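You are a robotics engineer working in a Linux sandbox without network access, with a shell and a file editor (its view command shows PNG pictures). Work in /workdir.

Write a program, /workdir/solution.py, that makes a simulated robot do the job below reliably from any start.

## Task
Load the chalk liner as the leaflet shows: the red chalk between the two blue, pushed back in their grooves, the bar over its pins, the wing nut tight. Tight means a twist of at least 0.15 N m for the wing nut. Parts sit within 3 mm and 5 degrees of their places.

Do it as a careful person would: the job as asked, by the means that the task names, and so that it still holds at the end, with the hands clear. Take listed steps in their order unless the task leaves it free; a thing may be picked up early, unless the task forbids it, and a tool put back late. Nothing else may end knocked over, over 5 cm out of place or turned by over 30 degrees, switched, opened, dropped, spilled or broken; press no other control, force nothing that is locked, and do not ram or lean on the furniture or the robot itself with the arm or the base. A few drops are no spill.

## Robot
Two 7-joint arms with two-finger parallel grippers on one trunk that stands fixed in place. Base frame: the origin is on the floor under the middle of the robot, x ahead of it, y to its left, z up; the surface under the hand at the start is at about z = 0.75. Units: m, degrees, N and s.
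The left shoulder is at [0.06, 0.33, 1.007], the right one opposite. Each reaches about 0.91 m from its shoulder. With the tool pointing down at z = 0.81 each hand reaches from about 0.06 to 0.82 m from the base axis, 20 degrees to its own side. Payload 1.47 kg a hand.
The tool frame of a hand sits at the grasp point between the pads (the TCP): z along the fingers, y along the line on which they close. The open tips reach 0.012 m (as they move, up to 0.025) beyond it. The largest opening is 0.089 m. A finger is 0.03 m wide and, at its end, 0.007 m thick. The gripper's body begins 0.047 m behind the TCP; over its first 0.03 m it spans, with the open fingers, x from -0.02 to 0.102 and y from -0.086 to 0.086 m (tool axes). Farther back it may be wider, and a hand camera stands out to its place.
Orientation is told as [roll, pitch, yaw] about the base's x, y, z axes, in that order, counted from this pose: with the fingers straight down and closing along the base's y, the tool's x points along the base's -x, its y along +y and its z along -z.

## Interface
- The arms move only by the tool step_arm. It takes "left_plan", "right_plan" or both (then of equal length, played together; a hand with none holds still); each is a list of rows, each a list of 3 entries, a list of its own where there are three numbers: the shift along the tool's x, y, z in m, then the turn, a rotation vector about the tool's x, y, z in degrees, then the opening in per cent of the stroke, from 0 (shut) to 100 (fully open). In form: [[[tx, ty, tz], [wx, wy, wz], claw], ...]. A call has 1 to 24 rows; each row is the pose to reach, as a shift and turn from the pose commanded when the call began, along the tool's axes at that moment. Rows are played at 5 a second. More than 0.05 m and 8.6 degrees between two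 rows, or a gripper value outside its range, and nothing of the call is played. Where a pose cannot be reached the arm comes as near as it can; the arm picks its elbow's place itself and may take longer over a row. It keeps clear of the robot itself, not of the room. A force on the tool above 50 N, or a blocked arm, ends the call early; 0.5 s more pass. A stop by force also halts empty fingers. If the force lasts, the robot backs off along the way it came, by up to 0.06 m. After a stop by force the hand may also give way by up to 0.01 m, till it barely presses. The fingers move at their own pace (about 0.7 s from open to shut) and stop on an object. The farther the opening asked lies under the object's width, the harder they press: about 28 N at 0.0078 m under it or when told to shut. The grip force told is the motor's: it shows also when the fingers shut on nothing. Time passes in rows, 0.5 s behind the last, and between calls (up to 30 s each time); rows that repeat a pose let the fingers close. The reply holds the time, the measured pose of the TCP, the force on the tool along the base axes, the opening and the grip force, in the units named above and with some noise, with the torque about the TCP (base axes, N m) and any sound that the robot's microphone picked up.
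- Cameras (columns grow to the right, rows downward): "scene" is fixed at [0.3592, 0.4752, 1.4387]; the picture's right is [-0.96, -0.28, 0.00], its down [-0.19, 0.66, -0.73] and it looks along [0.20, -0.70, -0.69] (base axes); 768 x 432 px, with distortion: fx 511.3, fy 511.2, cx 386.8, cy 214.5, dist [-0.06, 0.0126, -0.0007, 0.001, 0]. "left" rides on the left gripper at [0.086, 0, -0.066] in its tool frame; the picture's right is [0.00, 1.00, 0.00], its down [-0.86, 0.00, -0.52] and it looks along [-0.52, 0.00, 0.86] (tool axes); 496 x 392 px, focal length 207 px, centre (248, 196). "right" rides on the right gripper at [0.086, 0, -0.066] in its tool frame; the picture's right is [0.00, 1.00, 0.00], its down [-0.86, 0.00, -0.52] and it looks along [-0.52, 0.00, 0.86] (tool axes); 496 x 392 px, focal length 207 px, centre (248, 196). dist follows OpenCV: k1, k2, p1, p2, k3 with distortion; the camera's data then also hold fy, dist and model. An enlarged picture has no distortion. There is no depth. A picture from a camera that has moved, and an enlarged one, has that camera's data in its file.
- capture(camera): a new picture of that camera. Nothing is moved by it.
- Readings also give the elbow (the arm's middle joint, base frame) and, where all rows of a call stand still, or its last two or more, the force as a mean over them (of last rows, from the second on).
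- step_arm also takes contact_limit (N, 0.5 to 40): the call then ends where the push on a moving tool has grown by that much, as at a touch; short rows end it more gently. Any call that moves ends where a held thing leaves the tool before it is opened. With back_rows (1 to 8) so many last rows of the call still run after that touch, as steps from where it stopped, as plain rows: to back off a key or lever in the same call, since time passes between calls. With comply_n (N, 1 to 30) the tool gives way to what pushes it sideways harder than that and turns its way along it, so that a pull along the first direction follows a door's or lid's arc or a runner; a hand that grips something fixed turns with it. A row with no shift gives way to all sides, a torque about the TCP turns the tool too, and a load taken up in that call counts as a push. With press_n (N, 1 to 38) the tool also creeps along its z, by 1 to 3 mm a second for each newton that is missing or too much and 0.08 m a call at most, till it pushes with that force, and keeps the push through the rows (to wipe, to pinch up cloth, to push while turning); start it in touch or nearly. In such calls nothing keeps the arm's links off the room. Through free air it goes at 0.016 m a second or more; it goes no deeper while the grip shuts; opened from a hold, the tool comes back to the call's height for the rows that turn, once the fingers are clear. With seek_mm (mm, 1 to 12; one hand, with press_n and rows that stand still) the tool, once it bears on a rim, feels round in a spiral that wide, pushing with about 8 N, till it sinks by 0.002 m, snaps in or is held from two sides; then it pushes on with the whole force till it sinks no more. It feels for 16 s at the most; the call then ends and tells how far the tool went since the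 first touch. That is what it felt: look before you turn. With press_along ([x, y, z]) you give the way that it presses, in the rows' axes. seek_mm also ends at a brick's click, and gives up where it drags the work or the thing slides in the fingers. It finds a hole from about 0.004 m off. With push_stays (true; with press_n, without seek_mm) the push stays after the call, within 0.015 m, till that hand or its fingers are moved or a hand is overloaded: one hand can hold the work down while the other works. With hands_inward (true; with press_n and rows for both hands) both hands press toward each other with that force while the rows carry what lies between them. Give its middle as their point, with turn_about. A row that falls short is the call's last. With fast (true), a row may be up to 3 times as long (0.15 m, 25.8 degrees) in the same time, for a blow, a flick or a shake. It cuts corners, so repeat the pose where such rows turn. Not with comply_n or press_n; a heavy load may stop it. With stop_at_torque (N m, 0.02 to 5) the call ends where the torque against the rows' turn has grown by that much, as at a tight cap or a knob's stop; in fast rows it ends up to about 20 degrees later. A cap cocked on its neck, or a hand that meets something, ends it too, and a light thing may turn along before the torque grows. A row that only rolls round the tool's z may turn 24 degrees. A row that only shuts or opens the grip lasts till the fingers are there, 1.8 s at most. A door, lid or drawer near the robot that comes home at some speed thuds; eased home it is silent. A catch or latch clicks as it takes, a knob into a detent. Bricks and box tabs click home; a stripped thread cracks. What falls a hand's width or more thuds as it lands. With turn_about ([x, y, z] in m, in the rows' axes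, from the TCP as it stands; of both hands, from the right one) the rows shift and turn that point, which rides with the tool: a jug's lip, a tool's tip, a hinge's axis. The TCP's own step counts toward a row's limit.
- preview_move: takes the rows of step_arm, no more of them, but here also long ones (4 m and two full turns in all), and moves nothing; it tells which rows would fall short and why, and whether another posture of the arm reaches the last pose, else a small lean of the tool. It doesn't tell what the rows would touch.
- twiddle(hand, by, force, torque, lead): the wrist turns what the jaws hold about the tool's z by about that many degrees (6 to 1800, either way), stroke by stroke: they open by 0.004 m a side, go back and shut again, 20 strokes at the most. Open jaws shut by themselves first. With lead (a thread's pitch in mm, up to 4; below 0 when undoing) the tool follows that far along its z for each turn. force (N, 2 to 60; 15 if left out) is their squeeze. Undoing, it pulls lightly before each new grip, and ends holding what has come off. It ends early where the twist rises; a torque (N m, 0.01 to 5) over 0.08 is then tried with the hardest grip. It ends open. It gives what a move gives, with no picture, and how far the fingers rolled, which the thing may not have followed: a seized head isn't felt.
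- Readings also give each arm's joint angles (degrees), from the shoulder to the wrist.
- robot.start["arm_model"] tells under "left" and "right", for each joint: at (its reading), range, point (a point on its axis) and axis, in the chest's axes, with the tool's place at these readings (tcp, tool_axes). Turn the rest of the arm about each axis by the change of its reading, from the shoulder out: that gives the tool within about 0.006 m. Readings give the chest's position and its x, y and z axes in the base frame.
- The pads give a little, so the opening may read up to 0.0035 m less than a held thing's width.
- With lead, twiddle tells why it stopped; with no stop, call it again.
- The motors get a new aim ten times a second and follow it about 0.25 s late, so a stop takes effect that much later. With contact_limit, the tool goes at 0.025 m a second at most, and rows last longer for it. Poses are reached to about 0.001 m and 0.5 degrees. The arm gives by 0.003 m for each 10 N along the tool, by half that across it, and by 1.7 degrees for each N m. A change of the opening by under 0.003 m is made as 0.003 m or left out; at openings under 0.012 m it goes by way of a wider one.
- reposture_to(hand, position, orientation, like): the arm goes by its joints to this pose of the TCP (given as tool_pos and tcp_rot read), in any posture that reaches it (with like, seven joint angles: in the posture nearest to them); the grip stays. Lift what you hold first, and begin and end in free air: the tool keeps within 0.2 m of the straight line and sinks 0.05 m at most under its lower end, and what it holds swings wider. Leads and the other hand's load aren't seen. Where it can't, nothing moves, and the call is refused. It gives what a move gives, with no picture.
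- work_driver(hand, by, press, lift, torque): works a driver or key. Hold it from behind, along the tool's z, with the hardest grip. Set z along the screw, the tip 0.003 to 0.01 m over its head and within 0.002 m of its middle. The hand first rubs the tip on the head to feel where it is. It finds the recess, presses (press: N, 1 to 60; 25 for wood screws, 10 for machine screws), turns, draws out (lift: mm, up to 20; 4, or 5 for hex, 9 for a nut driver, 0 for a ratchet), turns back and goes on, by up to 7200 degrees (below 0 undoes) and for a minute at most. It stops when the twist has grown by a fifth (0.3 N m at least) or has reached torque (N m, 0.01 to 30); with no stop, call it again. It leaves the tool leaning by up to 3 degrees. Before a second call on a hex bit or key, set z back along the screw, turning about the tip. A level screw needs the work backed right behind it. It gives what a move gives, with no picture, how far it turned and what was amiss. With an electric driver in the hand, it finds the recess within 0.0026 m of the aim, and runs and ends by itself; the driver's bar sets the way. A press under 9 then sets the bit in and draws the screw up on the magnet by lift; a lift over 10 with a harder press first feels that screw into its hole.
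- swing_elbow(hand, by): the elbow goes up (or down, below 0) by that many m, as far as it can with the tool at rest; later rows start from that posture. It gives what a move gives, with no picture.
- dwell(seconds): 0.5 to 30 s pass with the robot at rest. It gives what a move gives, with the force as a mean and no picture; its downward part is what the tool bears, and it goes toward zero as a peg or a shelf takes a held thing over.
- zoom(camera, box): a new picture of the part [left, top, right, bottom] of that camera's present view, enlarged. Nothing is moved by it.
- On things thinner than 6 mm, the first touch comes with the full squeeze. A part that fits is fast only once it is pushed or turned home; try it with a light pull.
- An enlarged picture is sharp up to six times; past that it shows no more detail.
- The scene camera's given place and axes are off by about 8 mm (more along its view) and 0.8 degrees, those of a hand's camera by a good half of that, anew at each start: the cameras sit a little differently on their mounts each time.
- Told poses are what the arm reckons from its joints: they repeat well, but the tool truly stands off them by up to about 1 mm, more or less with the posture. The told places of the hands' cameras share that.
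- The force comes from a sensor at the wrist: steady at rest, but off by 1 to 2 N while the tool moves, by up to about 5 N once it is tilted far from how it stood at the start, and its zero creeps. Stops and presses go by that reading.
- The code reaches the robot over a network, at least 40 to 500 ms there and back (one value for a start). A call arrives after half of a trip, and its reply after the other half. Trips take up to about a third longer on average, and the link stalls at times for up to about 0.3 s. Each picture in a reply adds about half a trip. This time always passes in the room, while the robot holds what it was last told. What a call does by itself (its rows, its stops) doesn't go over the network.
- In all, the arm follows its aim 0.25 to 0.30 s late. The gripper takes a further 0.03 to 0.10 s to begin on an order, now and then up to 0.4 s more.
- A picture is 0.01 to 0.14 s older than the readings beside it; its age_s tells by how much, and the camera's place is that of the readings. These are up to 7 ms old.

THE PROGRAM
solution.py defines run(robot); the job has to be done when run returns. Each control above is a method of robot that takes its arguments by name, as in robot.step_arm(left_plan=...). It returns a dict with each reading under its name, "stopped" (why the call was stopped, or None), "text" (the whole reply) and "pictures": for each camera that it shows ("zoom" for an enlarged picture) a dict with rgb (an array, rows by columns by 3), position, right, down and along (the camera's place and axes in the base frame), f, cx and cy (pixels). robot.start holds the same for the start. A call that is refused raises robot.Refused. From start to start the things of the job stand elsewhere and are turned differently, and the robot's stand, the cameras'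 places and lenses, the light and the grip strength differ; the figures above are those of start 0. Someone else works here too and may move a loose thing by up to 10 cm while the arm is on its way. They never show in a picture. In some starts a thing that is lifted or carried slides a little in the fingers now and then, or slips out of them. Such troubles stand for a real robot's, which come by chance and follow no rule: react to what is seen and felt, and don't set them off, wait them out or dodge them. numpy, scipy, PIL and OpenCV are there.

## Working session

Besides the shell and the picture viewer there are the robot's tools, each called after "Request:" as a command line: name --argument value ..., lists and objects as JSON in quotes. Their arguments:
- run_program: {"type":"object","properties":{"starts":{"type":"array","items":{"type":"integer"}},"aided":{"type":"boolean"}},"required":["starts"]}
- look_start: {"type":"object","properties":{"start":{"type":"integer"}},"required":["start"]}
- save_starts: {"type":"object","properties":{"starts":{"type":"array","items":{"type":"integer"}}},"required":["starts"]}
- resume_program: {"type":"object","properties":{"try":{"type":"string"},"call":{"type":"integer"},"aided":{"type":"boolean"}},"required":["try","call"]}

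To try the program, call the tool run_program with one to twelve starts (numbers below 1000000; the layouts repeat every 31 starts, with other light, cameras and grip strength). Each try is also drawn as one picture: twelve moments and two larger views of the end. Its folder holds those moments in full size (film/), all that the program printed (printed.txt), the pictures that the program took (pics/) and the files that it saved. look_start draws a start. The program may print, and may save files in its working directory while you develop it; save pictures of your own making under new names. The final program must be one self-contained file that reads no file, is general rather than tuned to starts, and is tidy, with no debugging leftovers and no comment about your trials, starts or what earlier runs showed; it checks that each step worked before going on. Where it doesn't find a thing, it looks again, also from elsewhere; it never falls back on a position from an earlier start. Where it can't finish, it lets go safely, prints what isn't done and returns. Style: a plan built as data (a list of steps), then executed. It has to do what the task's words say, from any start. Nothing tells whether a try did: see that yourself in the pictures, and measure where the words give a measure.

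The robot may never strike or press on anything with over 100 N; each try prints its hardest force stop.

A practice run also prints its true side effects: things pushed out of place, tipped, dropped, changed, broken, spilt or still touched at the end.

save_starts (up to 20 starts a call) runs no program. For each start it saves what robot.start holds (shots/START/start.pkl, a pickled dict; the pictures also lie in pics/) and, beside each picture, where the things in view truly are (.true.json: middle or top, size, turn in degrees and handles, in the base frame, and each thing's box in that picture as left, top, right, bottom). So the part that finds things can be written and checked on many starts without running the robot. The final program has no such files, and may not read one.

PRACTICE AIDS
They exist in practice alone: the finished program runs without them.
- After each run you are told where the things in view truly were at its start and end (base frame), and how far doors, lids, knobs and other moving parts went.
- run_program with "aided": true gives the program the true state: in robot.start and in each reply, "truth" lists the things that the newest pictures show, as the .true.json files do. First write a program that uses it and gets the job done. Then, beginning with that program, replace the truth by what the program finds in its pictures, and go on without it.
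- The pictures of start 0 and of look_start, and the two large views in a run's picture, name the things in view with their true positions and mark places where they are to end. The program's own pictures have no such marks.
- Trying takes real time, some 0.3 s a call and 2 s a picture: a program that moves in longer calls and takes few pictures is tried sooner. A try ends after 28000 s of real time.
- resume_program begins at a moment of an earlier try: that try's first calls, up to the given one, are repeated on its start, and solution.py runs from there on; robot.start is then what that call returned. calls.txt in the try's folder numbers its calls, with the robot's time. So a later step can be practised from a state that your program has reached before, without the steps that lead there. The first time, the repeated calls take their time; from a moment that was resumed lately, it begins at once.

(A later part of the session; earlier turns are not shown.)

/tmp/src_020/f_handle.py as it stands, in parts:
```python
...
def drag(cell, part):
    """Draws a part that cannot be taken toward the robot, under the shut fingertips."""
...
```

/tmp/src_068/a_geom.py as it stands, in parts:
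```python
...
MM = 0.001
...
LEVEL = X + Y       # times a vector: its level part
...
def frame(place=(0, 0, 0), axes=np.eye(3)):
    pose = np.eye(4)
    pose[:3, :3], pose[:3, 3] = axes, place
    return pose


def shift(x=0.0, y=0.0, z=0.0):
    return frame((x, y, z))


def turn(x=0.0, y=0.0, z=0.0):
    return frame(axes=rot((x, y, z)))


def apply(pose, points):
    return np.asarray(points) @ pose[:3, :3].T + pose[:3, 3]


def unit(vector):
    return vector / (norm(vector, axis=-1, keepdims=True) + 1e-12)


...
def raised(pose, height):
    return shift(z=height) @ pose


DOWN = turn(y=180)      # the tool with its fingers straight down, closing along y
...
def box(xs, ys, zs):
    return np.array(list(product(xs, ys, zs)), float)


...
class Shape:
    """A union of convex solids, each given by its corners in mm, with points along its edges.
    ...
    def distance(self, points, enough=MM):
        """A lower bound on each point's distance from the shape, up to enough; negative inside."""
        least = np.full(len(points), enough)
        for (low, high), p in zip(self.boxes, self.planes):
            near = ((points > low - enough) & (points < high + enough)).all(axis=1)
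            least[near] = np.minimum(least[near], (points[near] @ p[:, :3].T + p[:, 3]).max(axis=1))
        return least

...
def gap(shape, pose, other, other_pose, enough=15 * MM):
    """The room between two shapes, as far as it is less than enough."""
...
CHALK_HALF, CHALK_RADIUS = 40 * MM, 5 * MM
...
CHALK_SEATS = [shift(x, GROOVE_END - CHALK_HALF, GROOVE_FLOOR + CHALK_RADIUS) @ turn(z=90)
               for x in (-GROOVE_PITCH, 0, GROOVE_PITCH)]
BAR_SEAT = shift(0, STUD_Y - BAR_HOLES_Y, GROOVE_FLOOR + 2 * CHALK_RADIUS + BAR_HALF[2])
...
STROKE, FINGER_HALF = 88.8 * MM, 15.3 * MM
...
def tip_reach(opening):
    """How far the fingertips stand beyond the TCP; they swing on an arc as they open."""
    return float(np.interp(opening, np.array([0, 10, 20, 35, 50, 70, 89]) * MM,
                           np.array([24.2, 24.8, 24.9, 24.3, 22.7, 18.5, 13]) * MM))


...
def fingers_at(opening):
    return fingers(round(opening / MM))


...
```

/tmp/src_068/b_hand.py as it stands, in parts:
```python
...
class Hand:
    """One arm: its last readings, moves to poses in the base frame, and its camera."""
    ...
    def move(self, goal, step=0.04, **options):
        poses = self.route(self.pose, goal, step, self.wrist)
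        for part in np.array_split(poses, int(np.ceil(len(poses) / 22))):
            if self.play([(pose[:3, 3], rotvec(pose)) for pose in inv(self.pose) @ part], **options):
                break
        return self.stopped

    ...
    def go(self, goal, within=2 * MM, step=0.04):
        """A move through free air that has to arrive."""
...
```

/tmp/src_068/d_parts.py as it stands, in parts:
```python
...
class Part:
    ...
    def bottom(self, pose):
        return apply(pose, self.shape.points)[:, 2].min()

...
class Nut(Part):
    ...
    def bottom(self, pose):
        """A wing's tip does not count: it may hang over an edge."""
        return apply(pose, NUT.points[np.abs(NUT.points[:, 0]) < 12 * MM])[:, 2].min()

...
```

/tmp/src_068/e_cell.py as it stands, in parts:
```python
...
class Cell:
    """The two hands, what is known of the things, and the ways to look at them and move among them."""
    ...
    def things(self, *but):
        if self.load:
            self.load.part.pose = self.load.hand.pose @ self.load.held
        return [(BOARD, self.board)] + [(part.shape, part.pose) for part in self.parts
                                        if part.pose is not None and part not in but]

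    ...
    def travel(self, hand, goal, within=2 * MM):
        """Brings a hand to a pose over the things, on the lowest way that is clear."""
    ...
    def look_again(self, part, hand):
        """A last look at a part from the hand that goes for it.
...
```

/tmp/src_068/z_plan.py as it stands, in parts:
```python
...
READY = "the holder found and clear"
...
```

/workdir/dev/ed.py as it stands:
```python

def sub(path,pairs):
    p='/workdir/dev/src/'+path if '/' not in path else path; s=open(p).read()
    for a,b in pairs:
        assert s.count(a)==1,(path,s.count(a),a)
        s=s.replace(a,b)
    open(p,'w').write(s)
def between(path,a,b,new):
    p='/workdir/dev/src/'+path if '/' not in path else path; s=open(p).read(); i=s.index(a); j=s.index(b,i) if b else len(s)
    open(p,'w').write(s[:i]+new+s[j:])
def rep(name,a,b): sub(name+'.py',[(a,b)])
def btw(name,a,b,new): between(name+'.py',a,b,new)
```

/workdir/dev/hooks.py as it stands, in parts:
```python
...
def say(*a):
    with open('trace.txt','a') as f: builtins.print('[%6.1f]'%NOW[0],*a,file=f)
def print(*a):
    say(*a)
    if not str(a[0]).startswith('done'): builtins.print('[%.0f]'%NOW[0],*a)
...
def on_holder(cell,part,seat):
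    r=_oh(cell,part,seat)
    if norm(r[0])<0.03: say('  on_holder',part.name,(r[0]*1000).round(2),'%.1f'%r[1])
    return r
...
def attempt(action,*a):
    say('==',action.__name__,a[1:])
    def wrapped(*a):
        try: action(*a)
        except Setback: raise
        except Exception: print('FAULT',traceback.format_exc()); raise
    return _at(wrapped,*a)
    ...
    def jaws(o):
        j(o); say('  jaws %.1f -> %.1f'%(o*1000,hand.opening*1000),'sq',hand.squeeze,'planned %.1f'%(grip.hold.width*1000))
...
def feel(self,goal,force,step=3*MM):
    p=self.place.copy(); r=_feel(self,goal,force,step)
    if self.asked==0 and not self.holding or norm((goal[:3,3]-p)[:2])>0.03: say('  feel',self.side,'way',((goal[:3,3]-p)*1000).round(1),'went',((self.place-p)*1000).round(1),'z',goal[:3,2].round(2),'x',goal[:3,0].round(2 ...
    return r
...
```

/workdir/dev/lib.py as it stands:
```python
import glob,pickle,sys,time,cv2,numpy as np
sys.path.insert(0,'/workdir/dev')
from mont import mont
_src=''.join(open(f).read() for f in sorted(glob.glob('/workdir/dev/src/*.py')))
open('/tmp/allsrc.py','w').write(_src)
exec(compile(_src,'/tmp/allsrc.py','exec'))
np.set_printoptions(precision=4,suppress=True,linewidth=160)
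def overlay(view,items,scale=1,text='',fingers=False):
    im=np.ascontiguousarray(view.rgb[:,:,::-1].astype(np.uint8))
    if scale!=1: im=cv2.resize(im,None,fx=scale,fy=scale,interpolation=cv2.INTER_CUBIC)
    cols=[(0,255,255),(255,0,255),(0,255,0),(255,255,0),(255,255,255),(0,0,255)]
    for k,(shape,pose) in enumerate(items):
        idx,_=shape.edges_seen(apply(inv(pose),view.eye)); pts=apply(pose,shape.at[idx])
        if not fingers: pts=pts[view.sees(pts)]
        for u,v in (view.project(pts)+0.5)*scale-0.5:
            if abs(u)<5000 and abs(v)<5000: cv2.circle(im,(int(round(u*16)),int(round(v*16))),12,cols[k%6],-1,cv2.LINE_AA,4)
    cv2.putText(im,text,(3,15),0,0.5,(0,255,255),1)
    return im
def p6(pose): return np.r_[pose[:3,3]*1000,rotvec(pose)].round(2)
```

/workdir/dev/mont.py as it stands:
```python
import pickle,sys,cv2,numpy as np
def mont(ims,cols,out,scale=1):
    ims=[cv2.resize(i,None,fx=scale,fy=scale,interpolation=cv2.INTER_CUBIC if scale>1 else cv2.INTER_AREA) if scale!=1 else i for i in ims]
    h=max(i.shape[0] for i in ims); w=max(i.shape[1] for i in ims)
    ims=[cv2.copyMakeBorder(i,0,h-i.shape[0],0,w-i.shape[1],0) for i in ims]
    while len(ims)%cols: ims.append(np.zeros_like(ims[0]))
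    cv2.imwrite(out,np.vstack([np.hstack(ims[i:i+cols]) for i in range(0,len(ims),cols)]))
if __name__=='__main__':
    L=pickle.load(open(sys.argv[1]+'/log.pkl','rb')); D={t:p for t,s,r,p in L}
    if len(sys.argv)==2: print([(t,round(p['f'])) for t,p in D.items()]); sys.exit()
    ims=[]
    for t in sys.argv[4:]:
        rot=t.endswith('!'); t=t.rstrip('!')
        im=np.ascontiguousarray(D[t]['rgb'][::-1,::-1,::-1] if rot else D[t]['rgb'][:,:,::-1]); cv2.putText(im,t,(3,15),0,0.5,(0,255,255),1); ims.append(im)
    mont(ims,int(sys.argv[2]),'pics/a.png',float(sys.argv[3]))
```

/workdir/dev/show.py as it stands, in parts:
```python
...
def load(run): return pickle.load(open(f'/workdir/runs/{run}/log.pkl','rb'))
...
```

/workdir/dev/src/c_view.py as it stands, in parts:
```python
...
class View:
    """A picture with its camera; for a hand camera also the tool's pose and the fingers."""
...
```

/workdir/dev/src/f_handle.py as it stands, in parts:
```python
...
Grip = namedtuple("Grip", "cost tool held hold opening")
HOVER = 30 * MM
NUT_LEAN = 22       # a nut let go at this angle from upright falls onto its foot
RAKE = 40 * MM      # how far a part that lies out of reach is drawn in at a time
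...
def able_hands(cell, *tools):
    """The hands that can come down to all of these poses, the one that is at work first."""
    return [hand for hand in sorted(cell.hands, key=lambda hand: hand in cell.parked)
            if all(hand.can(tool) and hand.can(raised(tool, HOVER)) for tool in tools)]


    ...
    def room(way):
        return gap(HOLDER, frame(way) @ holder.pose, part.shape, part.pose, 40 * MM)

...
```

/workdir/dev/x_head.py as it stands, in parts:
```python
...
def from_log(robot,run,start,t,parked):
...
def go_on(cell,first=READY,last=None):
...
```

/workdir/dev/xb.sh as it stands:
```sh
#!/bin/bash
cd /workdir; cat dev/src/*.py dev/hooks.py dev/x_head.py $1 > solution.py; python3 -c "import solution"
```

```bash
cd /workdir; cat dev/show.py; cat > /tmp/v1.py <<'EOF'
import sys; sys.path.insert(0,'/workdir/dev')
from lib import *
L=pickle.load(open('/workdir/runs/070_start67/log.pkl','rb'))
ims=[]
for n in (13,14,15,31):
    e=L[n]; pic=dict(e['pic']); pic['rgb']=cv2.imdecode(pic['jpg'],1)
    v=View(pic,e['mount'],e['w'])
    RIM=Shape([box((122,130),(-275,265),(0,16))],spacing=2)
    ims.append(overlay(v,[(RIM,e['board'])],1.5,str(n)))
print(p6(L[13]['board']))
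cv2.imwrite('/tmp/v1.png',np.vstack([np.hstack(ims[:2]),np.hstack(ims[2:])]))
EOF
python3 /tmp/v1.py
```

```text
# show.py RUN cols scale n n n ... : logged pictures with the best fit of each shape drawn in
import sys; sys.path.insert(0,'/workdir/dev')
from lib import *
SH=dict(HOLDER=HOLDER,CHALK=CHALK,BAR=BAR,NUT=NUT,MAT=MAT,STUD=None)
def load(run): return pickle.load(open(f'/workdir/runs/{run}/log.pkl','rb'))
def getview(e):
    pic=dict(e['pic']); pic['rgb']=cv2.imdecode(pic['jpg'],1); return View(pic,e['mount'],e['w'])
if __name__=='__main__':
    L=load(sys.argv[1]); ims=[]
    for a in sys.argv[4:]:
        raw=a.endswith('r'); n=int(a.rstrip('r')); e=L[n]; best={}
        for f in e['fits']:
            key=f[0] if f[0]!='CHALK' else ('CHALK',tuple((f[1][:2,3]*50).round()))
            if key not in best or f[4]>best[key][4]: best[key]=f
        items=[] if raw else [(SH[f[0]],f[3]) for f in best.values()]
        ims.append(overlay(getview(e),items,float(sys.argv[3]),f"#{n} t{e['t']:.0f} {e['side']} "+' '.join('%s %.2f'%(f[0][:3],f[4]) for f in best.values())))
    mont(ims,int(sys.argv[2]),'/workdir/pics/a.png')
[ 675.46 -124.69  762.1     0.      0.      0.  ]
```

View /tmp/v1.png

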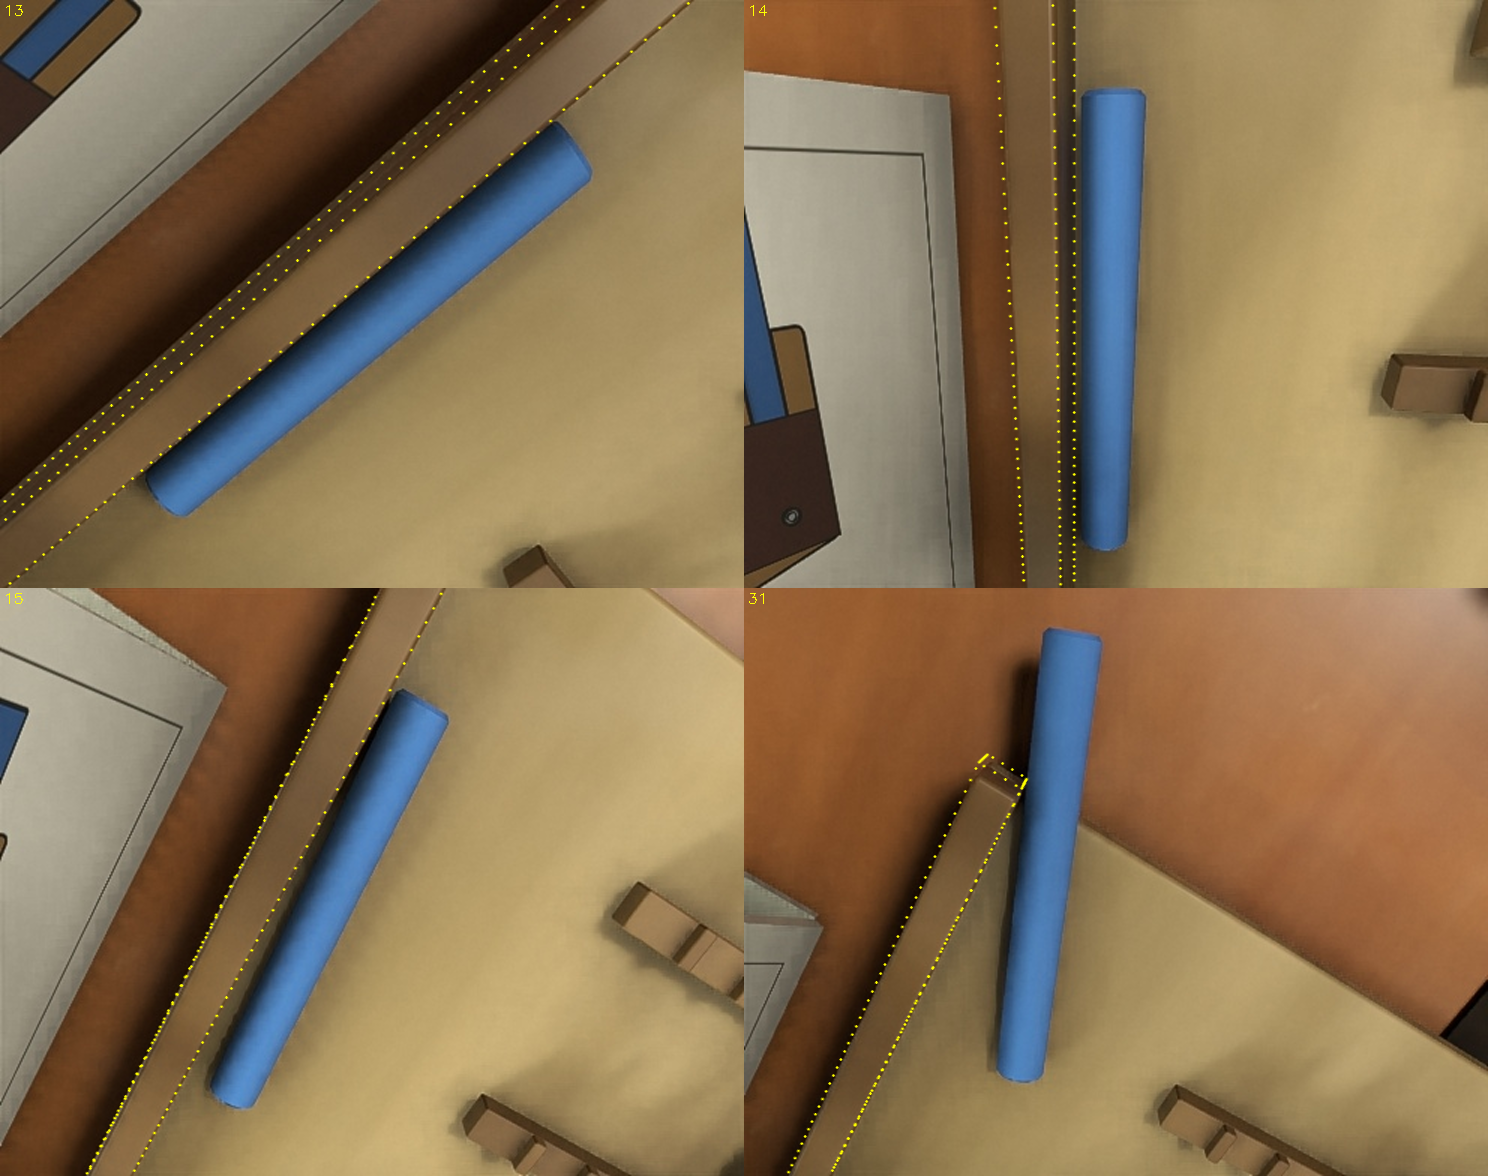

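```bash
cd /workdir; cat > /tmp/v2.py <<'EOF'
import sys; sys.path.insert(0,'/workdir/dev')
from lib import *
L=pickle.load(open('/workdir/runs/070_start67/log.pkl','rb'))
print([(n,round(e['w']*1000),round(e['pic']['f'])) for n,e in enumerate(L)])
ims=[]
for n in (37,38,39,43):
    e=L[n]; pic=dict(e['pic']); pic['rgb']=cv2.imdecode(pic['jpg'],1)
    v=View(pic,e['mount'],e['w'])
    ims.append(overlay(v,[(fingers_at(e['w']),v.tool)],1.5,str(n),fingers=True))
cv2.imwrite('/tmp/v1.png',np.vstack([np.hstack(ims[:2]),np.hstack(ims[2:])]))
EOF
python3 /tmp/v2.py
```

```text
[(0, 89, 207), (1, 89, 207), (2, 89, 207), (3, 89, 207), (4, 89, 207), (5, 89, 207), (6, 89, 207), (7, 89, 207), (8, 89, 207), (9, 89, 207), (10, 89, 207), (11, 89, 207), (12, 89, 357), (13, 89, 711), (14, 45, 416), (15, 89, 579), (16, 44, 414), (17, 89, 579), (18, 44, 415), (19, 89, 567), (20, 89, 670), (21, 45, 900), (22, 89, 567), (23, 89, 670), (24, 44, 900), (25, 89, 563), (26, 89, 670), (27, 44, 409), (28, 89, 563), (29, 89, 648), (30, 44, 411), (31, 89, 559), (32, 89, 600), (33, 20, 810), (34, 89, 352), (35, 89, 727), (36, 20, 479), (37, 20, 407), (38, 10, 424), (39, 10, 255), (40, 10, 429), (41, 10, 229), (42, 10, 427), (43, 10, 207), (44, 10, 427), (45, 89, 365)]
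```

View /tmp/v1.png

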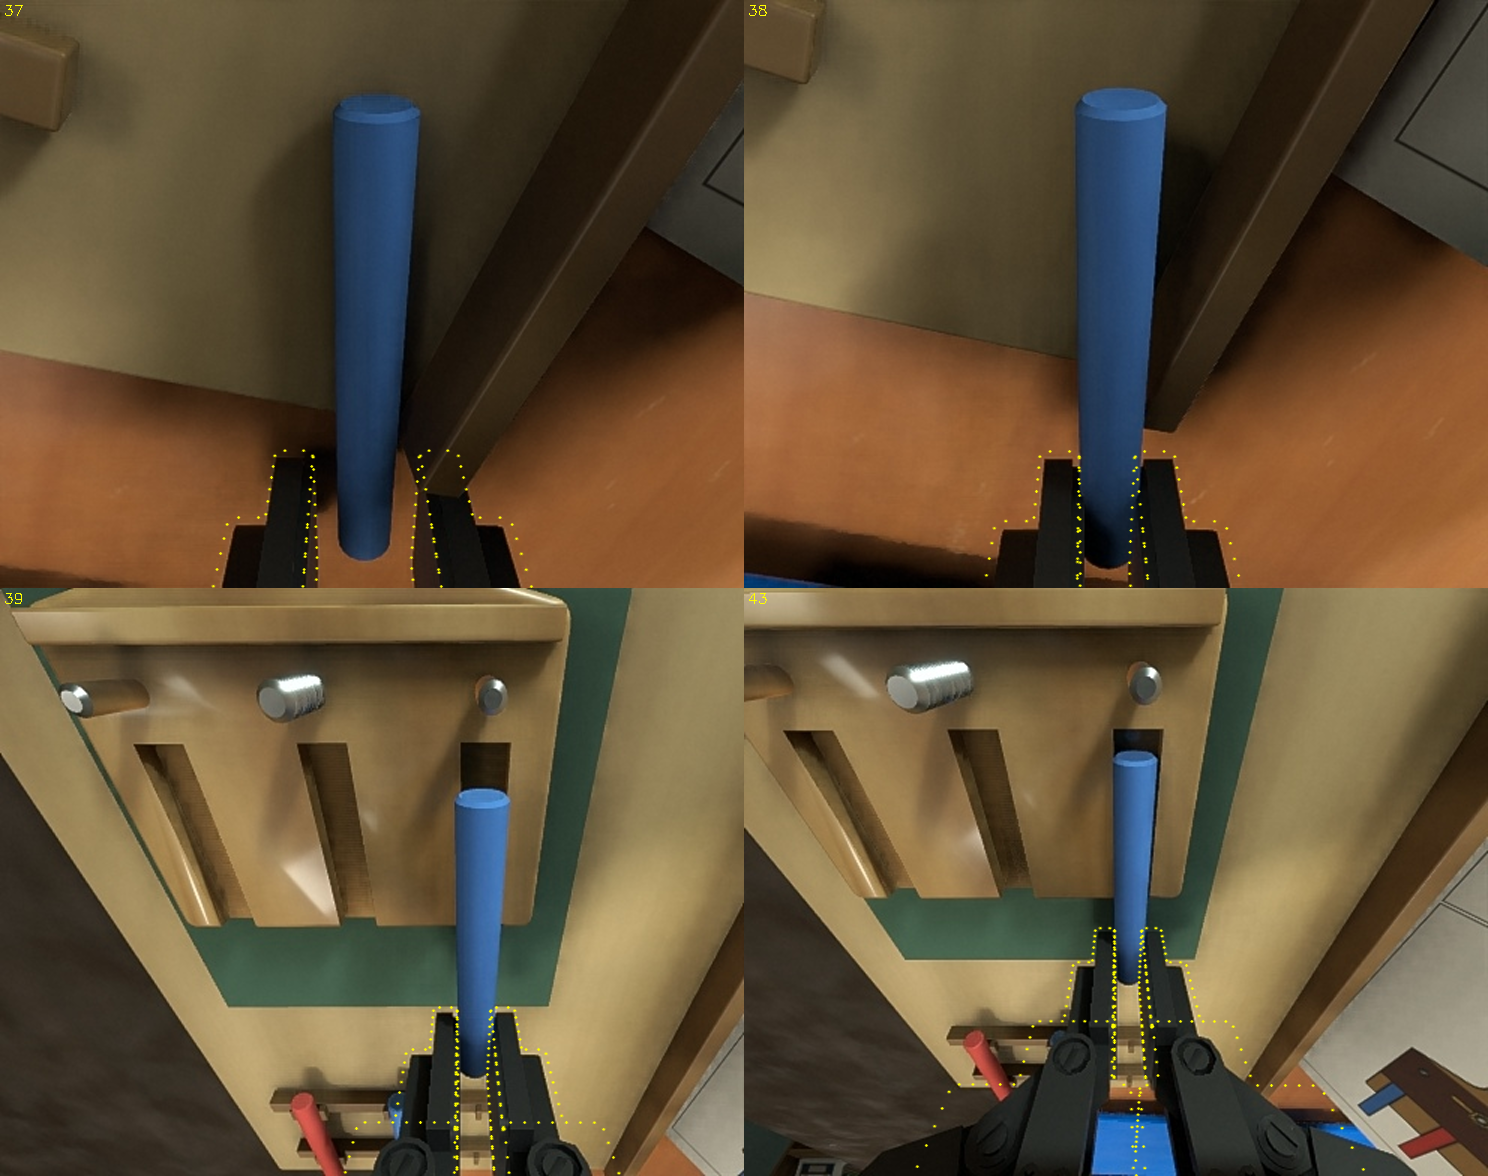

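```bash
cd /workdir; cat > /tmp/e2.py <<'EOF'
import sys; sys.path.insert(0,'/workdir/dev')
from ed import *
btw('f_handle','def rakings(cell, part):','def on_holder(cell, part, seat):','''def reaching(cell, rolls):
    """The tool's axes with the fingers slanting outward, which takes them farthest."""
    return [(cell.board @ turn(y=-tilt) @ turn(z=roll) @ DOWN)[:3, :3] for tilt, roll in product((20, 28, 36), rolls)]


def rakings(cell, part):
    """Ways to draw a part inward with the shut fingers, from behind or from one side: (merit, tool, pull)."""
    def distances(places):
        return claw.distance(((points - places[:, None]) @ axes).reshape(-1, 3), 4 * MM).reshape(-1, len(points))

    claw, points = fingers_at(0), apply(part.pose, part.shape.at[::1 + len(part.shape.at) // 300])
    pulls = [pull for pull in (-RAKE * (cell.board @ turn(z=yaw))[:3, 0] for yaw in (0, 22, -22, 45, -45, 65, -65))
             if all(gap(part.shape, frame(pull * share + 3 * MM * Z) @ part.pose, *thing) > MM
                    for share, thing in product((0.3, 0.6, 1), cell.things(part)))]
    spots = box(*(np.arange(along.min() - 20 * MM, along.max() + 20 * MM, 2 * MM) for along in points.T[:2]),
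                part.bottom(part.pose) + np.array([2, 6]) * MM)
    for axes in reaching(cell, (180, 90, -90)):
        corners = claw.points @ axes.T
        edge = corners[corners[:, 2] < corners[:, 2].min() + 0.5 * MM].mean(axis=0)
        if able_hands(cell, frame(part.place - edge, axes)):
            places = spots[np.abs(distances(spots - edge).min(axis=1) - 2.5 * MM) < MM] - edge
            for pull in pulls:
                for place, caught in zip(places, distances(places + pull / 5) < -0.5 * MM):
                    if caught.mean() > 0.005:
                        miss = norm(np.cross(points[caught].mean(axis=0) - part.place, unit(pull))[2])
                        yield caught.mean() * -pull[0] / (miss + 15 * MM), frame(place, axes), pull


def rollings(cell, chalk):
    """The same for a chalk along the rim, which is rolled off it under the fingertips."""
    outward = cell.board[:3, 0]
    if chalk in cell.chalks and abs(chalk.pose[:3, 0] @ outward) < 0.4:
        for axes, aside in product(reaching(cell, (90, -90)), np.arange(-3, 4)):
            tips = chalk.place + aside * MM * outward - (CHALK_RADIUS - 3 * MM) * axes[:, 2]
            yield 0.03 + 0.001 * aside, frame(tips, axes) @ shift(z=-tip_reach(0)), -RAKE / 2 * outward


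def rake(cell, part):
    """Draws a part that no jaws can take toward the robot; tells whether there was a way to."""
    for _, tool, pull in sorted([*rakings(cell, part), *rollings(cell, part)], key=lambda way: -way[0]):
        if (able_hands(cell, tool)
                and all(cell.room(frame(pull * share) @ tool, 0, part) > 1.5 * MM for share in (0, 0.5, 1))
                and cell.room(raised(tool, HOVER), STROKE / 2) > 3 * MM):
            hand = able_hands(cell, tool)[0]
            hand.asked, before = STROKE / 2, part.place
            cell.travel(hand, raised(tool, HOVER))
            cell.look_again(part, hand)
            tool = frame((part.place - before) * LEVEL) @ tool
            hand.jaws(0)
            hand.go(tool @ shift(z=-20 * MM), 0.7 * MM)
            hand.feel(tool, 2.5, step=2 * MM)
            hand.feel(frame(pull) @ hand.pose, 5)
            hand.move(raised(hand.pose, HOVER), 10 * MM)
            part.pose = frame(pull / 2) @ part.pose
            return True
    return False


''')
EOF
python3 /tmp/e2.py; awk '$2>318 && $2<325' runs/070_start67/calls.txt; cat > dev/x20.py <<'EOF'
def _run(robot):
    cell=from_log(robot,'070_start67',67,321,['left'])
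    go_on(cell,"a blue chalk back in the far groove","a blue chalk back in the far groove")
EOF
dev/xb.sh dev/x20.py; head -3 runs/070_start67/calls.txt; tail -1 runs/070_start67/calls.txt
```

```text
150 318.7 s step_arm
151 319.1 s zoom
152 321.5 s step_arm
153 321.9 s zoom
1 4.5 s step_arm
2 8.8 s step_arm
3 13.0 s reposture_to
286 666.2 s zoom
```

Request:
resume_program --try "070_start67" --call 152 --aided true

```text
start 67: the program ran to its end; ended at 1996 s after 547 calls; force stops 0; side effects: none; picture: runs/071_start67/film.png
truly, at the start (base frame, m): blue chalk middle [0.676, -0.335, 0.775], turned -90.0 degrees; red chalk middle [0.631, -0.335, 0.775], turned -90.0 degrees; blue chalk middle [0.721, -0.335, 0.775], turned -90.0 degrees; clamp bar middle [0.67, 0.07, 0.774], turned 180.0 degrees; wing nut middle [0.765, 0.07, 0.771], turned -90.0 degrees
truly, at the end (base frame, m): blue chalk middle [0.676, -0.335, 0.775], turned -90.0 degrees; red chalk middle [0.631, -0.335, 0.775], turned -90.0 degrees; blue chalk middle [0.71, -0.187, 0.778], turned -90.0 degrees; liner holder middle [0.675, -0.107, 0.781], turned -180.0 degrees; liner parts board middle [0.695, -0.13, 0.764], turned -90.0 degrees; liner leaflet middle [0.926, -0.148, 0.883], turned -92.0 degrees; stationery drawer middle [0.464, -0.05, 0.637], slid to 0.0 (shut 0.0, open 0.27); white-clipped folder middle [0.845, -0.595, 0.763], turned -98.0 degrees; manila folder middle [0.829, -0.608, 0.757], turned -97.0 degrees; document envelope middle [1.094, -0.334, 0.935], turned -88.0 degrees; white-clipped folder cover middle [0.839, -0.608, 0.766], turned to -0.0 degrees (shut 0.0, open 182.0); manila folder cover middle [0.826, -0.621, 0.759],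 turned to -0.0 degrees (shut 0.0, open 182.0)
truly, parts that move: white-clipped folder cover turns from 0 (shut) to 182 (open) degrees: -0 at the start, -0 to -0 on the way, -0 at the end; manila folder cover turns from 0 (shut) to 182 (open) degrees: -0 at the start, -0 to -0 on the way, -0 at the end; navy folder cover turns from 0 (shut) to 182 (open) degrees: -0 at the start, -0 to -0 on the way, -0 at the end; stationery drawer slides from 0 (shut) to 270 (open) mm: 0 at the start, 0 to 0 on the way, 0 at the end
[666]   setback: the blue chalk could not be taken so as to fit
[978]   setback: the blue chalk could not be taken so as to fit
[1275]   setback: the blue chalk could not be taken so as to fit
[1559]   setback: the blue chalk could not be taken so as to fit
[1849]   setback: the blue chalk could not be taken so as to fit
[1870]   setback: the fingers met something on their way down
[1907]   setback: the fingers met something on their way down
```

```bash
cd /workdir; r=$(ls -d runs/*/ | tail -1); echo $r; grep -v "see \|on_holder\|spin\|draw_off\|scoop" $r/trace.txt | cut -c1-200 | sed 's/stopped in row.*  at/ at/' | head -60
```

```text
runs/071_start67/
[ 321.5] == seat_chalk (2,)
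[ 322.7]   confirm blue chalk #0 True best 0.58 790.2 -312.2 767.0 -0.1 0.1 90.5
[ 358.6] STOP right  at [ 778.4 -311.9  792.9] F [ 0.2 -0.2  1.1] M [0.03 0.08 0.03]
[ 358.6]   feel right way [  9.4  -0.2 -16.7] went [  9.5  -0.4 -14. ] z [ 0.47  0.   -0.88] x [ 0. -1. -0.] True
[ 360.9]   feel right way [-20.  -0.   0.] went [-21.1  -0.1  -0.7] z [ 0.46  0.   -0.89] x [-0. -1. -0.] False
[ 362.7] rake blue chalk True
[ 366.6]   confirm blue chalk #2 True best 0.75 790.7 -312.1 767.0 -0.1 0.1 90.2
[ 403.5] STOP right  at [ 777.5 -311.9  792.8] F [ 0.6 -0.6  0.4] M [0.07 0.08 0.06]
[ 403.5]   feel right way [  9.9   0.9 -17.4] went [  8.6   0.9 -14.7] z [ 0.47  0.   -0.88] x [ 0. -1. -0.] True
[ 405.8]   feel right way [-20.  -0.   0.] went [-20.   -0.1   0.2] z [ 0.46  0.   -0.89] x [ 0. -1. -0.] False
[ 407.5] rake blue chalk True
[ 411.5]   confirm blue chalk #4 True best 0.79 792.3 -312.4 767.0 -0.1 0.1 90.0
[ 448.7] STOP right  at [ 777.8 -313.   792.6] F [ 0.6 -0.4  1.1] M [0.07 0.11 0.06]
[ 448.7]   feel right way [  9.7  -0.1 -16.7] went [  9.3  -0.9 -14.2] z [ 0.47  0.   -0.88] x [ 0. -1. -0.] True
[ 451.1]   feel right way [-20.  -0.   0.] went [-20.4   0.2  -0.3] z [ 0.47  0.01 -0.88] x [ 0.   -1.   -0.01] False
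[ 452.8] rake blue chalk True
[ 457.0]   confirm blue chalk #6 True best 0.72 791.0 -312.4 767.0 -0.1 0.1 90.0
[ 494.5] STOP right  at [ 781.2 -312.5  794.3] F [ 0.4 -0.7  1.4] M [0.05 0.09 0.05]
[ 494.5]   feel right way [  6.9   0.2 -18.1] went [  7.1  -0.5 -15.4] z [ 0.34  0.   -0.94] x [ 0. -1. -0.] True
[ 496.9]   feel right way [-20.  -0.   0.] went [-20.7   0.1  -0.9] z [ 0.35  0.   -0.94] x [-0. -1. -0.] False
[ 498.6] rake blue chalk True
[ 501.6]   confirm blue chalk #8 True best 0.79 792.3 -312.2 767.1 -0.1 0.1 90.0
[ 538.6] STOP right  at [ 777.  -312.   792.3] F [ 0.8 -0.3  1.1] M [0.05 0.15 0.05]
[ 538.6]   feel right way [  9.3  -0.4 -18. ] went [  8.2  -0.6 -15.9] z [ 0.47  0.   -0.88] x [ 0. -1. -0.] True
[ 541.1]   feel right way [-20.  -0.   0.] went [-20.4   0.   -0.9] z [ 0.47  0.   -0.88] x [ 0.01 -1.   -0.  ] False
[ 542.8] rake blue chalk True
[ 547.1]   confirm blue chalk #10 True best 0.82 792.4 -312.2 767.1 -0.1 0.1 90.0
[ 583.2] STOP right  at [ 778.2 -312.3  792.7] F [ 0.3 -0.4  0.7] M [0.04 0.03 0.05]
[ 583.2]   feel right way [  9.9   0.2 -17.7] went [ 10.1   0.2 -15.2] z [ 0.47  0.   -0.88] x [ 0. -1. -0.] True
[ 585.5]   feel right way [-20.  -0.   0.] went [-21.1   0.   -0.8] z [ 0.47  0.   -0.88] x [-0. -1. -0.] False
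[ 587.2] rake blue chalk True
[ 591.5]   confirm blue chalk #12 True best 0.57 790.3 -312.5 767.0 -0.1 0.1 90.1
[ 624.3] STOP right  at [ 777.8 -311.3  793.1] F [ 0.2 -0.4  0.7] M [0.05 0.04 0.05]
[ 624.3]   feel right way [  8.7  -0.  -16.7] went [  8.    0.6 -13.8] z [ 0.47  0.   -0.88] x [ 0. -1. -0.] True
[ 626.6]   feel right way [-20.  -0.   0.] went [-20.8  -0.1  -0.8] z [ 0.47  0.   -0.88] x [ 0.01 -1.   -0.  ] False
[ 628.3] rake blue chalk True
[ 631.8]   confirm blue chalk #14 True best 0.73 790.7 -312.2 766.9 -0.2 0.2 90.1
[ 661.7] STOP right  at [ 777.8 -311.5  792.7] F [ 0.5 -0.4  0.6] M [0.05 0.06 0.05]
[ 661.7]   feel right way [  9.3   0.4 -17.7] went [  8.7   0.6 -15. ] z [ 0.47  0.   -0.88] x [ 0. -1. -0.] True
[ 664.0]   feel right way [-20.  -0.   0.] went [-20.1   0.4   0.4] z [ 0.47  0.   -0.88] x [ 0. -1. -0.] False
[ 665.7] rake blue chalk True
[ 665.7]   setback: the blue chalk could not be taken so as to fit
[ 665.7] == make_safe ()
[ 667.4] == ready_holder ()
[ 670.5]   confirm holder #16 True best 0.80 675.2 -124.9 763.4 -0.2 -0.0 0.1
[ 670.5] done: the holder found and clear
[ 670.5] == seat_chalk (2,)
[ 674.5]   confirm blue chalk #17 True best 0.76 792.4 -312.3 767.0 -0.1 0.1 90.0
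[ 706.8] STOP right  at [ 777.4 -312.1  792.4] F [-0.2 -0.5  0.7] M [ 0.06 -0.01  0.07]
[ 706.8]   feel right way [  9.5  -0.2 -17.4] went [  8.7  -0.3 -15.2] z [ 0.47  0.   -0.88] x [ 0. -1. -0.] True
[ 709.1]   feel right way [-20.  -0.   0.] went [-20.6   0.   -0.1] z [ 0.47 -0.   -0.88] x [-0. -1. -0.] False
[ 710.9] rake blue chalk True
[ 715.8]   confirm blue chalk #19 True best 0.82 792.4 -312.5 767.0 -0.1 0.1 90.0
[ 746.9] STOP right  at [ 777.5 -311.3  792.3] F [-0.2 -0.2  0.3] M [0.05 0.01 0.06]
[ 746.9]   feel right way [  9.2   0.4 -17.7] went [  8.5   1.  -15.6] z [ 0.47  0.   -0.88] x [ 0. -1. -0.] True
[ 749.3]   feel right way [-20.  -0.   0.] went [-20.6  -0.3  -0.4] z [ 0.47  0.   -0.88] x [-0. -1. -0.] False
[ 751.2] rake blue chalk True
[ 754.9]   confirm blue chalk #21 True best 0.82 792.1 -312.3 766.4 0.5 -0.5 89.9
[ 786.2] STOP right  at [ 777.5 -311.8  792.3] F [-0.4 -0.6  0.7] M [0.06 0.02 0.07]
[ 786.2]   feel right way [  8.8   0.6 -16.8] went [  8.    0.9 -14. ] z [ 0.47  0.   -0.88] x [ 0. -1. -0.] True
```

```bash
cd /workdir; grep -n "confirm blue" runs/071_start67/trace.txt | awk '{print $1,$2,$9,$10,$11,$12,$13,$14,$15}' | tail -22; grep -n "feel" runs/071_start67/trace.txt | tail -12 | cut -c1-170
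```

```text
190:[1207.5] confirm 786.3 -312.4 766.9 -0.1 0.1 90.1 
198:[1241.9] confirm 786.2 -312.3 767.0 -0.0 0.0 90.0 
212:[1283.4] confirm 786.4 -312.1 766.9 -0.2 0.2 90.1 
220:[1319.6] confirm 786.4 -312.3 766.9 -0.1 0.1 90.0 
228:[1354.0] confirm 786.4 -312.2 766.9 -0.2 0.2 90.1 
236:[1388.9] confirm 786.4 -312.3 766.9 -0.2 0.2 90.1 
244:[1422.4] confirm 786.5 -312.3 766.9 -0.2 0.2 90.1 
252:[1457.3] confirm 783.3 -312.1 767.0 -0.1 0.1 90.0 
260:[1490.9] confirm 781.7 -312.2 766.9 -0.2 0.2 90.0 
268:[1528.0] confirm 779.5 -330.3 766.9 -0.2 0.2 94.2 
282:[1566.7] confirm 779.4 -330.4 766.9 -0.2 0.1 94.2 
290:[1603.5] confirm 778.0 -330.4 766.9 -0.2 0.1 94.2 
298:[1637.9] confirm 779.6 -330.1 766.9 -0.2 0.2 94.2 
306:[1673.2] confirm 779.6 -330.5 766.9 -0.1 0.1 94.2 
314:[1708.8] confirm 779.6 -330.3 766.9 -0.2 0.1 94.1 
322:[1744.1] confirm 779.4 -330.5 766.9 -0.1 0.1 94.2 
330:[1779.5] confirm 779.7 -330.2 766.9 -0.1 0.1 94.2 
338:[1816.0] confirm 778.2 -330.2 766.9 -0.1 0.1 94.2 
352:[1855.9] confirm 776.6 -330.4 766.9 -0.2 0.2 94.2 
362:[1879.0] confirm 776.8 -330.7 766.9 0.2 -0.2 94.1 
372:[1916.8] confirm 776.4 -330.3 767.0 -0.1 0.1 94.2 
380:[1957.4] confirm 757.7 -342.7 766.9 -0.1 0.1 96.7 
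311:[1701.2]   feel right way [  6.7  -0.5 -18.1] went [  5.9  -0.4 -13.4] z [ 0.34  0.   -0.94] x [ 0. -1. -0.] True
312:[1703.5]   feel right way [-20.  -0.   0.] went [-20.5  -0.5  -0.2] z [ 0.35  0.   -0.94] x [-0.01 -1.   -0.  ] False
319:[1737.0]   feel right way [  7.5  -0.3 -17.8] went [  6.6  -0.3 -13.4] z [ 0.34  0.   -0.94] x [ 0. -1. -0.] True
320:[1739.4]   feel right way [-20.  -0.   0.] went [-20.7  -0.4  -0.3] z [ 0.34 -0.   -0.94] x [ 0. -1.  0.] False
327:[1771.8]   feel right way [  6.4   0.5 -19.1] went [  5.4   0.8 -14.7] z [ 0.34  0.   -0.94] x [ 0. -1. -0.] True
328:[1774.1]   feel right way [-20.  -0.   0.] went [-21.2  -0.5  -0.4] z [ 0.34  0.   -0.94] x [-0. -1. -0.] False
335:[1808.4]   feel right way [  6.7  -0.9 -19.1] went [  5.6  -1.5 -14.7] z [ 0.34  0.   -0.94] x [ 0. -1. -0.] True
336:[1810.7]   feel right way [-20.  -0.   0.] went [-20.5  -0.1  -0.2] z [ 0.35  0.   -0.94] x [ 0. -1. -0.] False
343:[1844.6]   feel right way [  7.7  -0.  -19.5] went [  7.1   0.4 -15. ] z [ 0.34  0.   -0.94] x [ 0. -1. -0.] True
344:[1847.0]   feel right way [-20.  -0.   0.] went [-20.3  -0.9  -0.1] z [ 0.34  0.   -0.94] x [ 0. -1. -0.] False
377:[1946.2]   feel right way [  6.   -0.2 -17.8] went [  5.6   0.2 -15.1] z [ 0.34  0.   -0.94] x [ 0. -1. -0.] True
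378:[1949.9]   feel right way [-16.9 -36.3   0. ] went [-17.3 -37.    0.2] z [ 0.34 -0.   -0.94] x [-0. -1.  0.] False
```

```bash
cd /workdir; cat > /tmp/e3.py <<'EOF'
import sys; sys.path.insert(0,'/workdir/dev')
from ed import *
rep('f_handle','''    """Ways to draw a part inward with the shut fingers, from behind or from one side: (merit, tool, pull)."""''','''    """Ways to draw a part inward with the shut fingers, from behind or from one side."""''')
rep('f_handle','''yield caught.mean() * -pull[0] / (miss + 15 * MM), frame(place, axes), pull''','''yield Drag(caught.mean() * -pull[0] / (miss + 15 * MM), frame(place, axes), 2.5, pull)''')
rep('f_handle','''HOVER = 30 * MM
''','''# The shut fingers go down to the pose tool, unless they meet that force, and then along the pull.
Drag = namedtuple("Drag", "merit tool force pull")
HOVER = 30 * MM
''')
btw('f_handle','def rollings(cell, chalk):','            hand = able_hands(cell, tool)[0]\n            hand.asked, before','''def rollings(cell, chalk):
    """Ways to roll a chalk off the rim: the fingertips bear on it, and it rolls across their end."""
    outward = cell.board[:3, 0]
    if chalk in cell.chalks and abs(chalk.pose[:3, 0] @ outward) < 0.4:
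        for axes, length in product(reaching(cell, (90, -90)), np.arange(4, 11) * MM):
            across = np.cross(axes[:, 2], np.cross(outward, axes[:, 2]))
            tips = chalk.place + (length - 6 * MM) * unit(across) - (CHALK_RADIUS - 3.5 * MM) * axes[:, 2]
            yield Drag(0.02 + length - axes[2, 2] / 50, frame(tips, axes) @ shift(z=-tip_reach(0)), 12,
                       -length * (outward + unit(across)))


def rake(cell, part):
    """Draws a part that no jaws can take toward the robot; tells whether there was a way to."""
    for _, tool, force, pull in sorted([*rakings(cell, part), *rollings(cell, part)], key=lambda drag: -drag.merit):
        if (able_hands(cell, tool)
                and all(cell.room(frame(pull * share) @ tool, 0, part) > 1.5 * MM for share in (0, 0.5, 1))
                and cell.room(raised(tool, HOVER), STROKE / 2) > 3 * MM):
''')
rep('f_handle','''            hand.feel(tool, 2.5, step=2 * MM)
            hand.feel(frame(pull) @ hand.pose, 5)''','''            hand.feel(tool, force, step=2 * MM)
            hand.feel(frame(pull) @ hand.pose, 2 * force)''')
EOF
python3 /tmp/e3.py; cat >> dev/hooks.py <<'EOF'
_feel2=Hand.feel
def feel2(self,goal,force,step=3*MM):
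    r=_feel2(self,goal,force,step)
    if force>=12: say('     F',self.force)
    return r
Hand.feel=feel2
EOF
cat > dev/x20.py <<'EOF'
def _run(robot):
    cell=from_log(robot,'070_start67',67,321,['left'])
    attempt(seat_chalk,cell,2)
EOF
dev/xb.sh dev/x20.py
```

```text
(no output)
```

Request:
resume_program --try "070_start67" --call 152 --aided true

```text
start 67: the program ran to its end; ended at 518 s after 79 calls; force stops 0; side effects: none; picture: runs/072_start67/film.png
truly, at the start (base frame, m): blue chalk middle [0.676, -0.335, 0.775], turned -90.0 degrees; red chalk middle [0.631, -0.335, 0.775], turned -90.0 degrees; blue chalk middle [0.721, -0.335, 0.775], turned -90.0 degrees; clamp bar middle [0.67, 0.07, 0.774], turned 180.0 degrees; wing nut middle [0.765, 0.07, 0.771], turned -90.0 degrees
truly, at the end (base frame, m): blue chalk middle [0.676, -0.335, 0.775], turned -90.0 degrees; red chalk middle [0.631, -0.335, 0.775], turned -90.0 degrees; blue chalk middle [0.71, -0.186, 0.778], turned 90.0 degrees; clamp bar middle [0.67, 0.07, 0.774], turned -180.0 degrees; liner holder middle [0.674, -0.106, 0.781], turned -179.0 degrees; liner parts board middle [0.695, -0.13, 0.764], turned -90.0 degrees; liner leaflet middle [0.926, -0.148, 0.883], turned -92.0 degrees; stationery drawer middle [0.464, -0.05, 0.637], slid to 0.0 (shut 0.0, open 0.27); white-clipped folder middle [0.845, -0.595, 0.763], turned -98.0 degrees; manila folder middle [0.829, -0.608, 0.757], turned -97.0 degrees; white-clipped folder cover middle [0.839, -0.608, 0.766], turned to -0.0 degrees (shut 0.0, open 182.0); document envelope middle [1.094, -0.334, 0.935], turned -88.0 degrees
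truly, parts that move: white-clipped folder cover turns from 0 (shut) to 182 (open) degrees: -0 at the start, -0 to -0 on the way, -0 at the end; manila folder cover turns from 0 (shut) to 182 (open) degrees: -0 at the start, -0 to -0 on the way, -0 at the end; navy folder cover turns from 0 (shut) to 182 (open) degrees: -0 at the start, -0 to -0 on the way, -0 at the end; stationery drawer slides from 0 (shut) to 270 (open) mm: 0 at the start, 0 to 0 on the way, 0 at the end
```

```bash
cd /workdir; r=$(ls -d runs/*/ | tail -1); echo $r; grep -v "see \|on_holder\|spin\|draw_off\|scoop\|rake\|held #" $r/trace.txt | cut -c1-170 | sed 's/stopped in row.*  at/ at/' | head -50
```

```text
runs/072_start67/
[ 321.5] == seat_chalk (2,)
[ 322.7]   confirm blue chalk #0 True best 0.58 790.2 -312.2 767.0 -0.1 0.1 90.5
[ 354.0]   feel right way [  7.2  -0.3 -19.3] went [  8.8   0.4 -15.5] z [ 0.34  0.   -0.94] x [ 0. -1. -0.] False
[ 354.0]      F [-0.8  0.1  4.9]
[ 355.7]   feel right way [-9.7 -0.  -1.7] went [-10.1  -0.3  -1.6] z [ 0.35 -0.   -0.94] x [-0.01 -1.   -0.  ] False
[ 355.7]      F [-1.2  0.   5.3]
[ 361.4]   confirm blue chalk #2 True best 0.55 787.7 -312.4 767.0 -0.2 0.2 90.4
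[ 391.4]   feel right way [  6.6   0.3 -18.5] went [  6.2   0.2 -16.2] z [ 0.34  0.   -0.94] x [ 0. -1. -0.] False
[ 391.4]      F [-0.4 -0.4  3.2]
[ 393.5]   feel right way [-15.5  -0.   -2.7] went [-15.4  -0.1  -5.2] z [ 0.35  0.01 -0.94] x [ 0.   -1.   -0.01] False
[ 393.5]      F [ 0.3 -0.5  0.8]
[ 399.0]   confirm blue chalk #4 True best 0.70 785.5 -312.2 766.9 -0.2 0.2 90.4
[ 429.8]   feel right way [  7.1   0.7 -18.4] went [  9.    0.9 -14.5] z [ 0.34  0.   -0.94] x [ 0. -1. -0.] False
[ 429.8]      F [ 0.2 -0.1  5. ]
[ 432.1]   feel right way [-19.4  -0.   -3.4] went [-19.5  -0.3  -3.2] z [ 0.35 -0.   -0.94] x [-0.01 -1.   -0.  ] False
[ 432.1]      F [-0.6  0.1  5.2]
[ 437.4]   confirm blue chalk #6 True best 0.73 776.4 -312.2 766.9 -0.2 0.2 90.4
[ 466.2]   feel right way [  6.    0.5 -18.6] went [  6.7   0.8 -14.8] z [ 0.34  0.   -0.94] x [ 0. -1. -0.] False
[ 466.2]      F [0. 0. 5.]
[ 468.6]   feel right way [-19.4  -0.   -3.4] went [-19.6  -0.2  -3.3] z [ 0.35  0.   -0.94] x [-0. -1. -0.] False
[ 468.6]      F [0.  0.1 4.4]
[ 473.5]   confirm blue chalk #8 True best 0.74 770.1 -312.4 767.0 -0.1 0.1 90.4
[ 473.5] pick blue chalk right cost 0.40 w 10.0 tool [ 769.9 -284.4  788.5] z [ 0.  0. -1.] x [ 0.01 -1.    0.  ] held 28.0 0.0 21.5 0.0 -179.9 0.0 [ -7.  54.  22.  56. -
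[ 485.8]   jaws 4.5 -> 10.0 sq 18.6 planned 10.0
[ 507.1]   lower ended -0.2 above
```

```bash
cd /workdir; cat > /tmp/e4.py <<'EOF'
import sys; sys.path.insert(0,'/workdir/dev')
from ed import *
rep('f_handle','np.arange(4, 11) * MM','np.arange(3, 11) * MM')
rep('f_handle','(length - 6 * MM) * unit(across)','(length - 5 * MM) * unit(across)')
EOF
python3 /tmp/e4.py; cat > dev/x19.py <<'EOF'
START=73
def _run(robot):
    now=dict(robot.start); s0=pickle.load(open(f'/workdir/shots/{START}/start.pkl','rb'))
    class R:
        start={**s0,**{k:v for k,v in now.items() if k not in ('pictures','arm_model','chest position')}}
        def __getattr__(self,n): return getattr(robot,n)
    cell=Cell(R())
    go_on(cell,"the board found",READY)
    for c,s in zip(cell.chalks,CHALK_SEATS): c.pose=cell.holder.pose@s
    cell.bar.pose=cell.holder.pose@BAR_SEAT
    for k in range(2):
        if attempt(start_nut,cell): break
        attempt(make_safe,cell)
EOF
dev/xb.sh dev/x19.py
```

```text
(no output)
```

Request:
resume_program --try "068_start73" --call 250 --aided true

```text
start 73: the program ran to its end; ended at 927 s after 306 calls; force stops 0; side effects: none; picture: runs/073_start73/film.png
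truly, at the start (base frame, m): blue chalk middle [0.676, -0.335, 0.775], turned -90.0 degrees; red chalk middle [0.631, -0.335, 0.775], turned -90.0 degrees; blue chalk middle [0.721, -0.335, 0.775], turned -90.0 degrees; clamp bar middle [0.67, 0.07, 0.774], turned 180.0 degrees; wing nut middle [0.765, 0.07, 0.771], turned -90.0 degrees; liner holder middle [0.675, -0.108, 0.781], turned 180.0 degrees
truly, at the end (base frame, m): blue chalk middle [0.71, -0.186, 0.778], turned 90.0 degrees; red chalk middle [0.675, -0.186, 0.778], turned 90.0 degrees; blue chalk middle [0.641, -0.186, 0.778], turned 90.0 degrees; clamp bar middle [0.675, -0.147, 0.787], turned 180.0 degrees; wing nut middle [0.516, -0.092, 0.756], turned 2.0 degrees; liner holder middle [0.675, -0.106, 0.781], turned -180.0 degrees; liner parts board middle [0.695, -0.13, 0.764], turned -90.0 degrees; stationery drawer middle [0.464, -0.05, 0.637], slid to 0.0 (shut 0.0, open 0.27); liner leaflet middle [0.926, -0.083, 0.883], turned -87.0 degrees
truly, parts that move: stationery drawer slides from 0 (shut) to 270 (open) mm: 0 at the start, 0 to 0 on the way, 0 at the end; white-clipped folder cover turns from 0 (shut) to 182 (open) degrees: -0 at the start, -0 to -0 on the way, -0 at the end; manila folder cover turns from 0 (shut) to 182 (open) degrees: -0 at the start, -0 to -0 on the way, -0 at the end; navy folder cover turns from 0 (shut) to 182 (open) degrees: -0 at the start, -0 to -0 on the way, -0 at the end
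[673]   setback: the wing nut could not be taken so as to fit
[919]   setback: the right hand was stopped: stopped in row 1 (right hand): the held thing left the tool; the commanded pose is now the measured one
```

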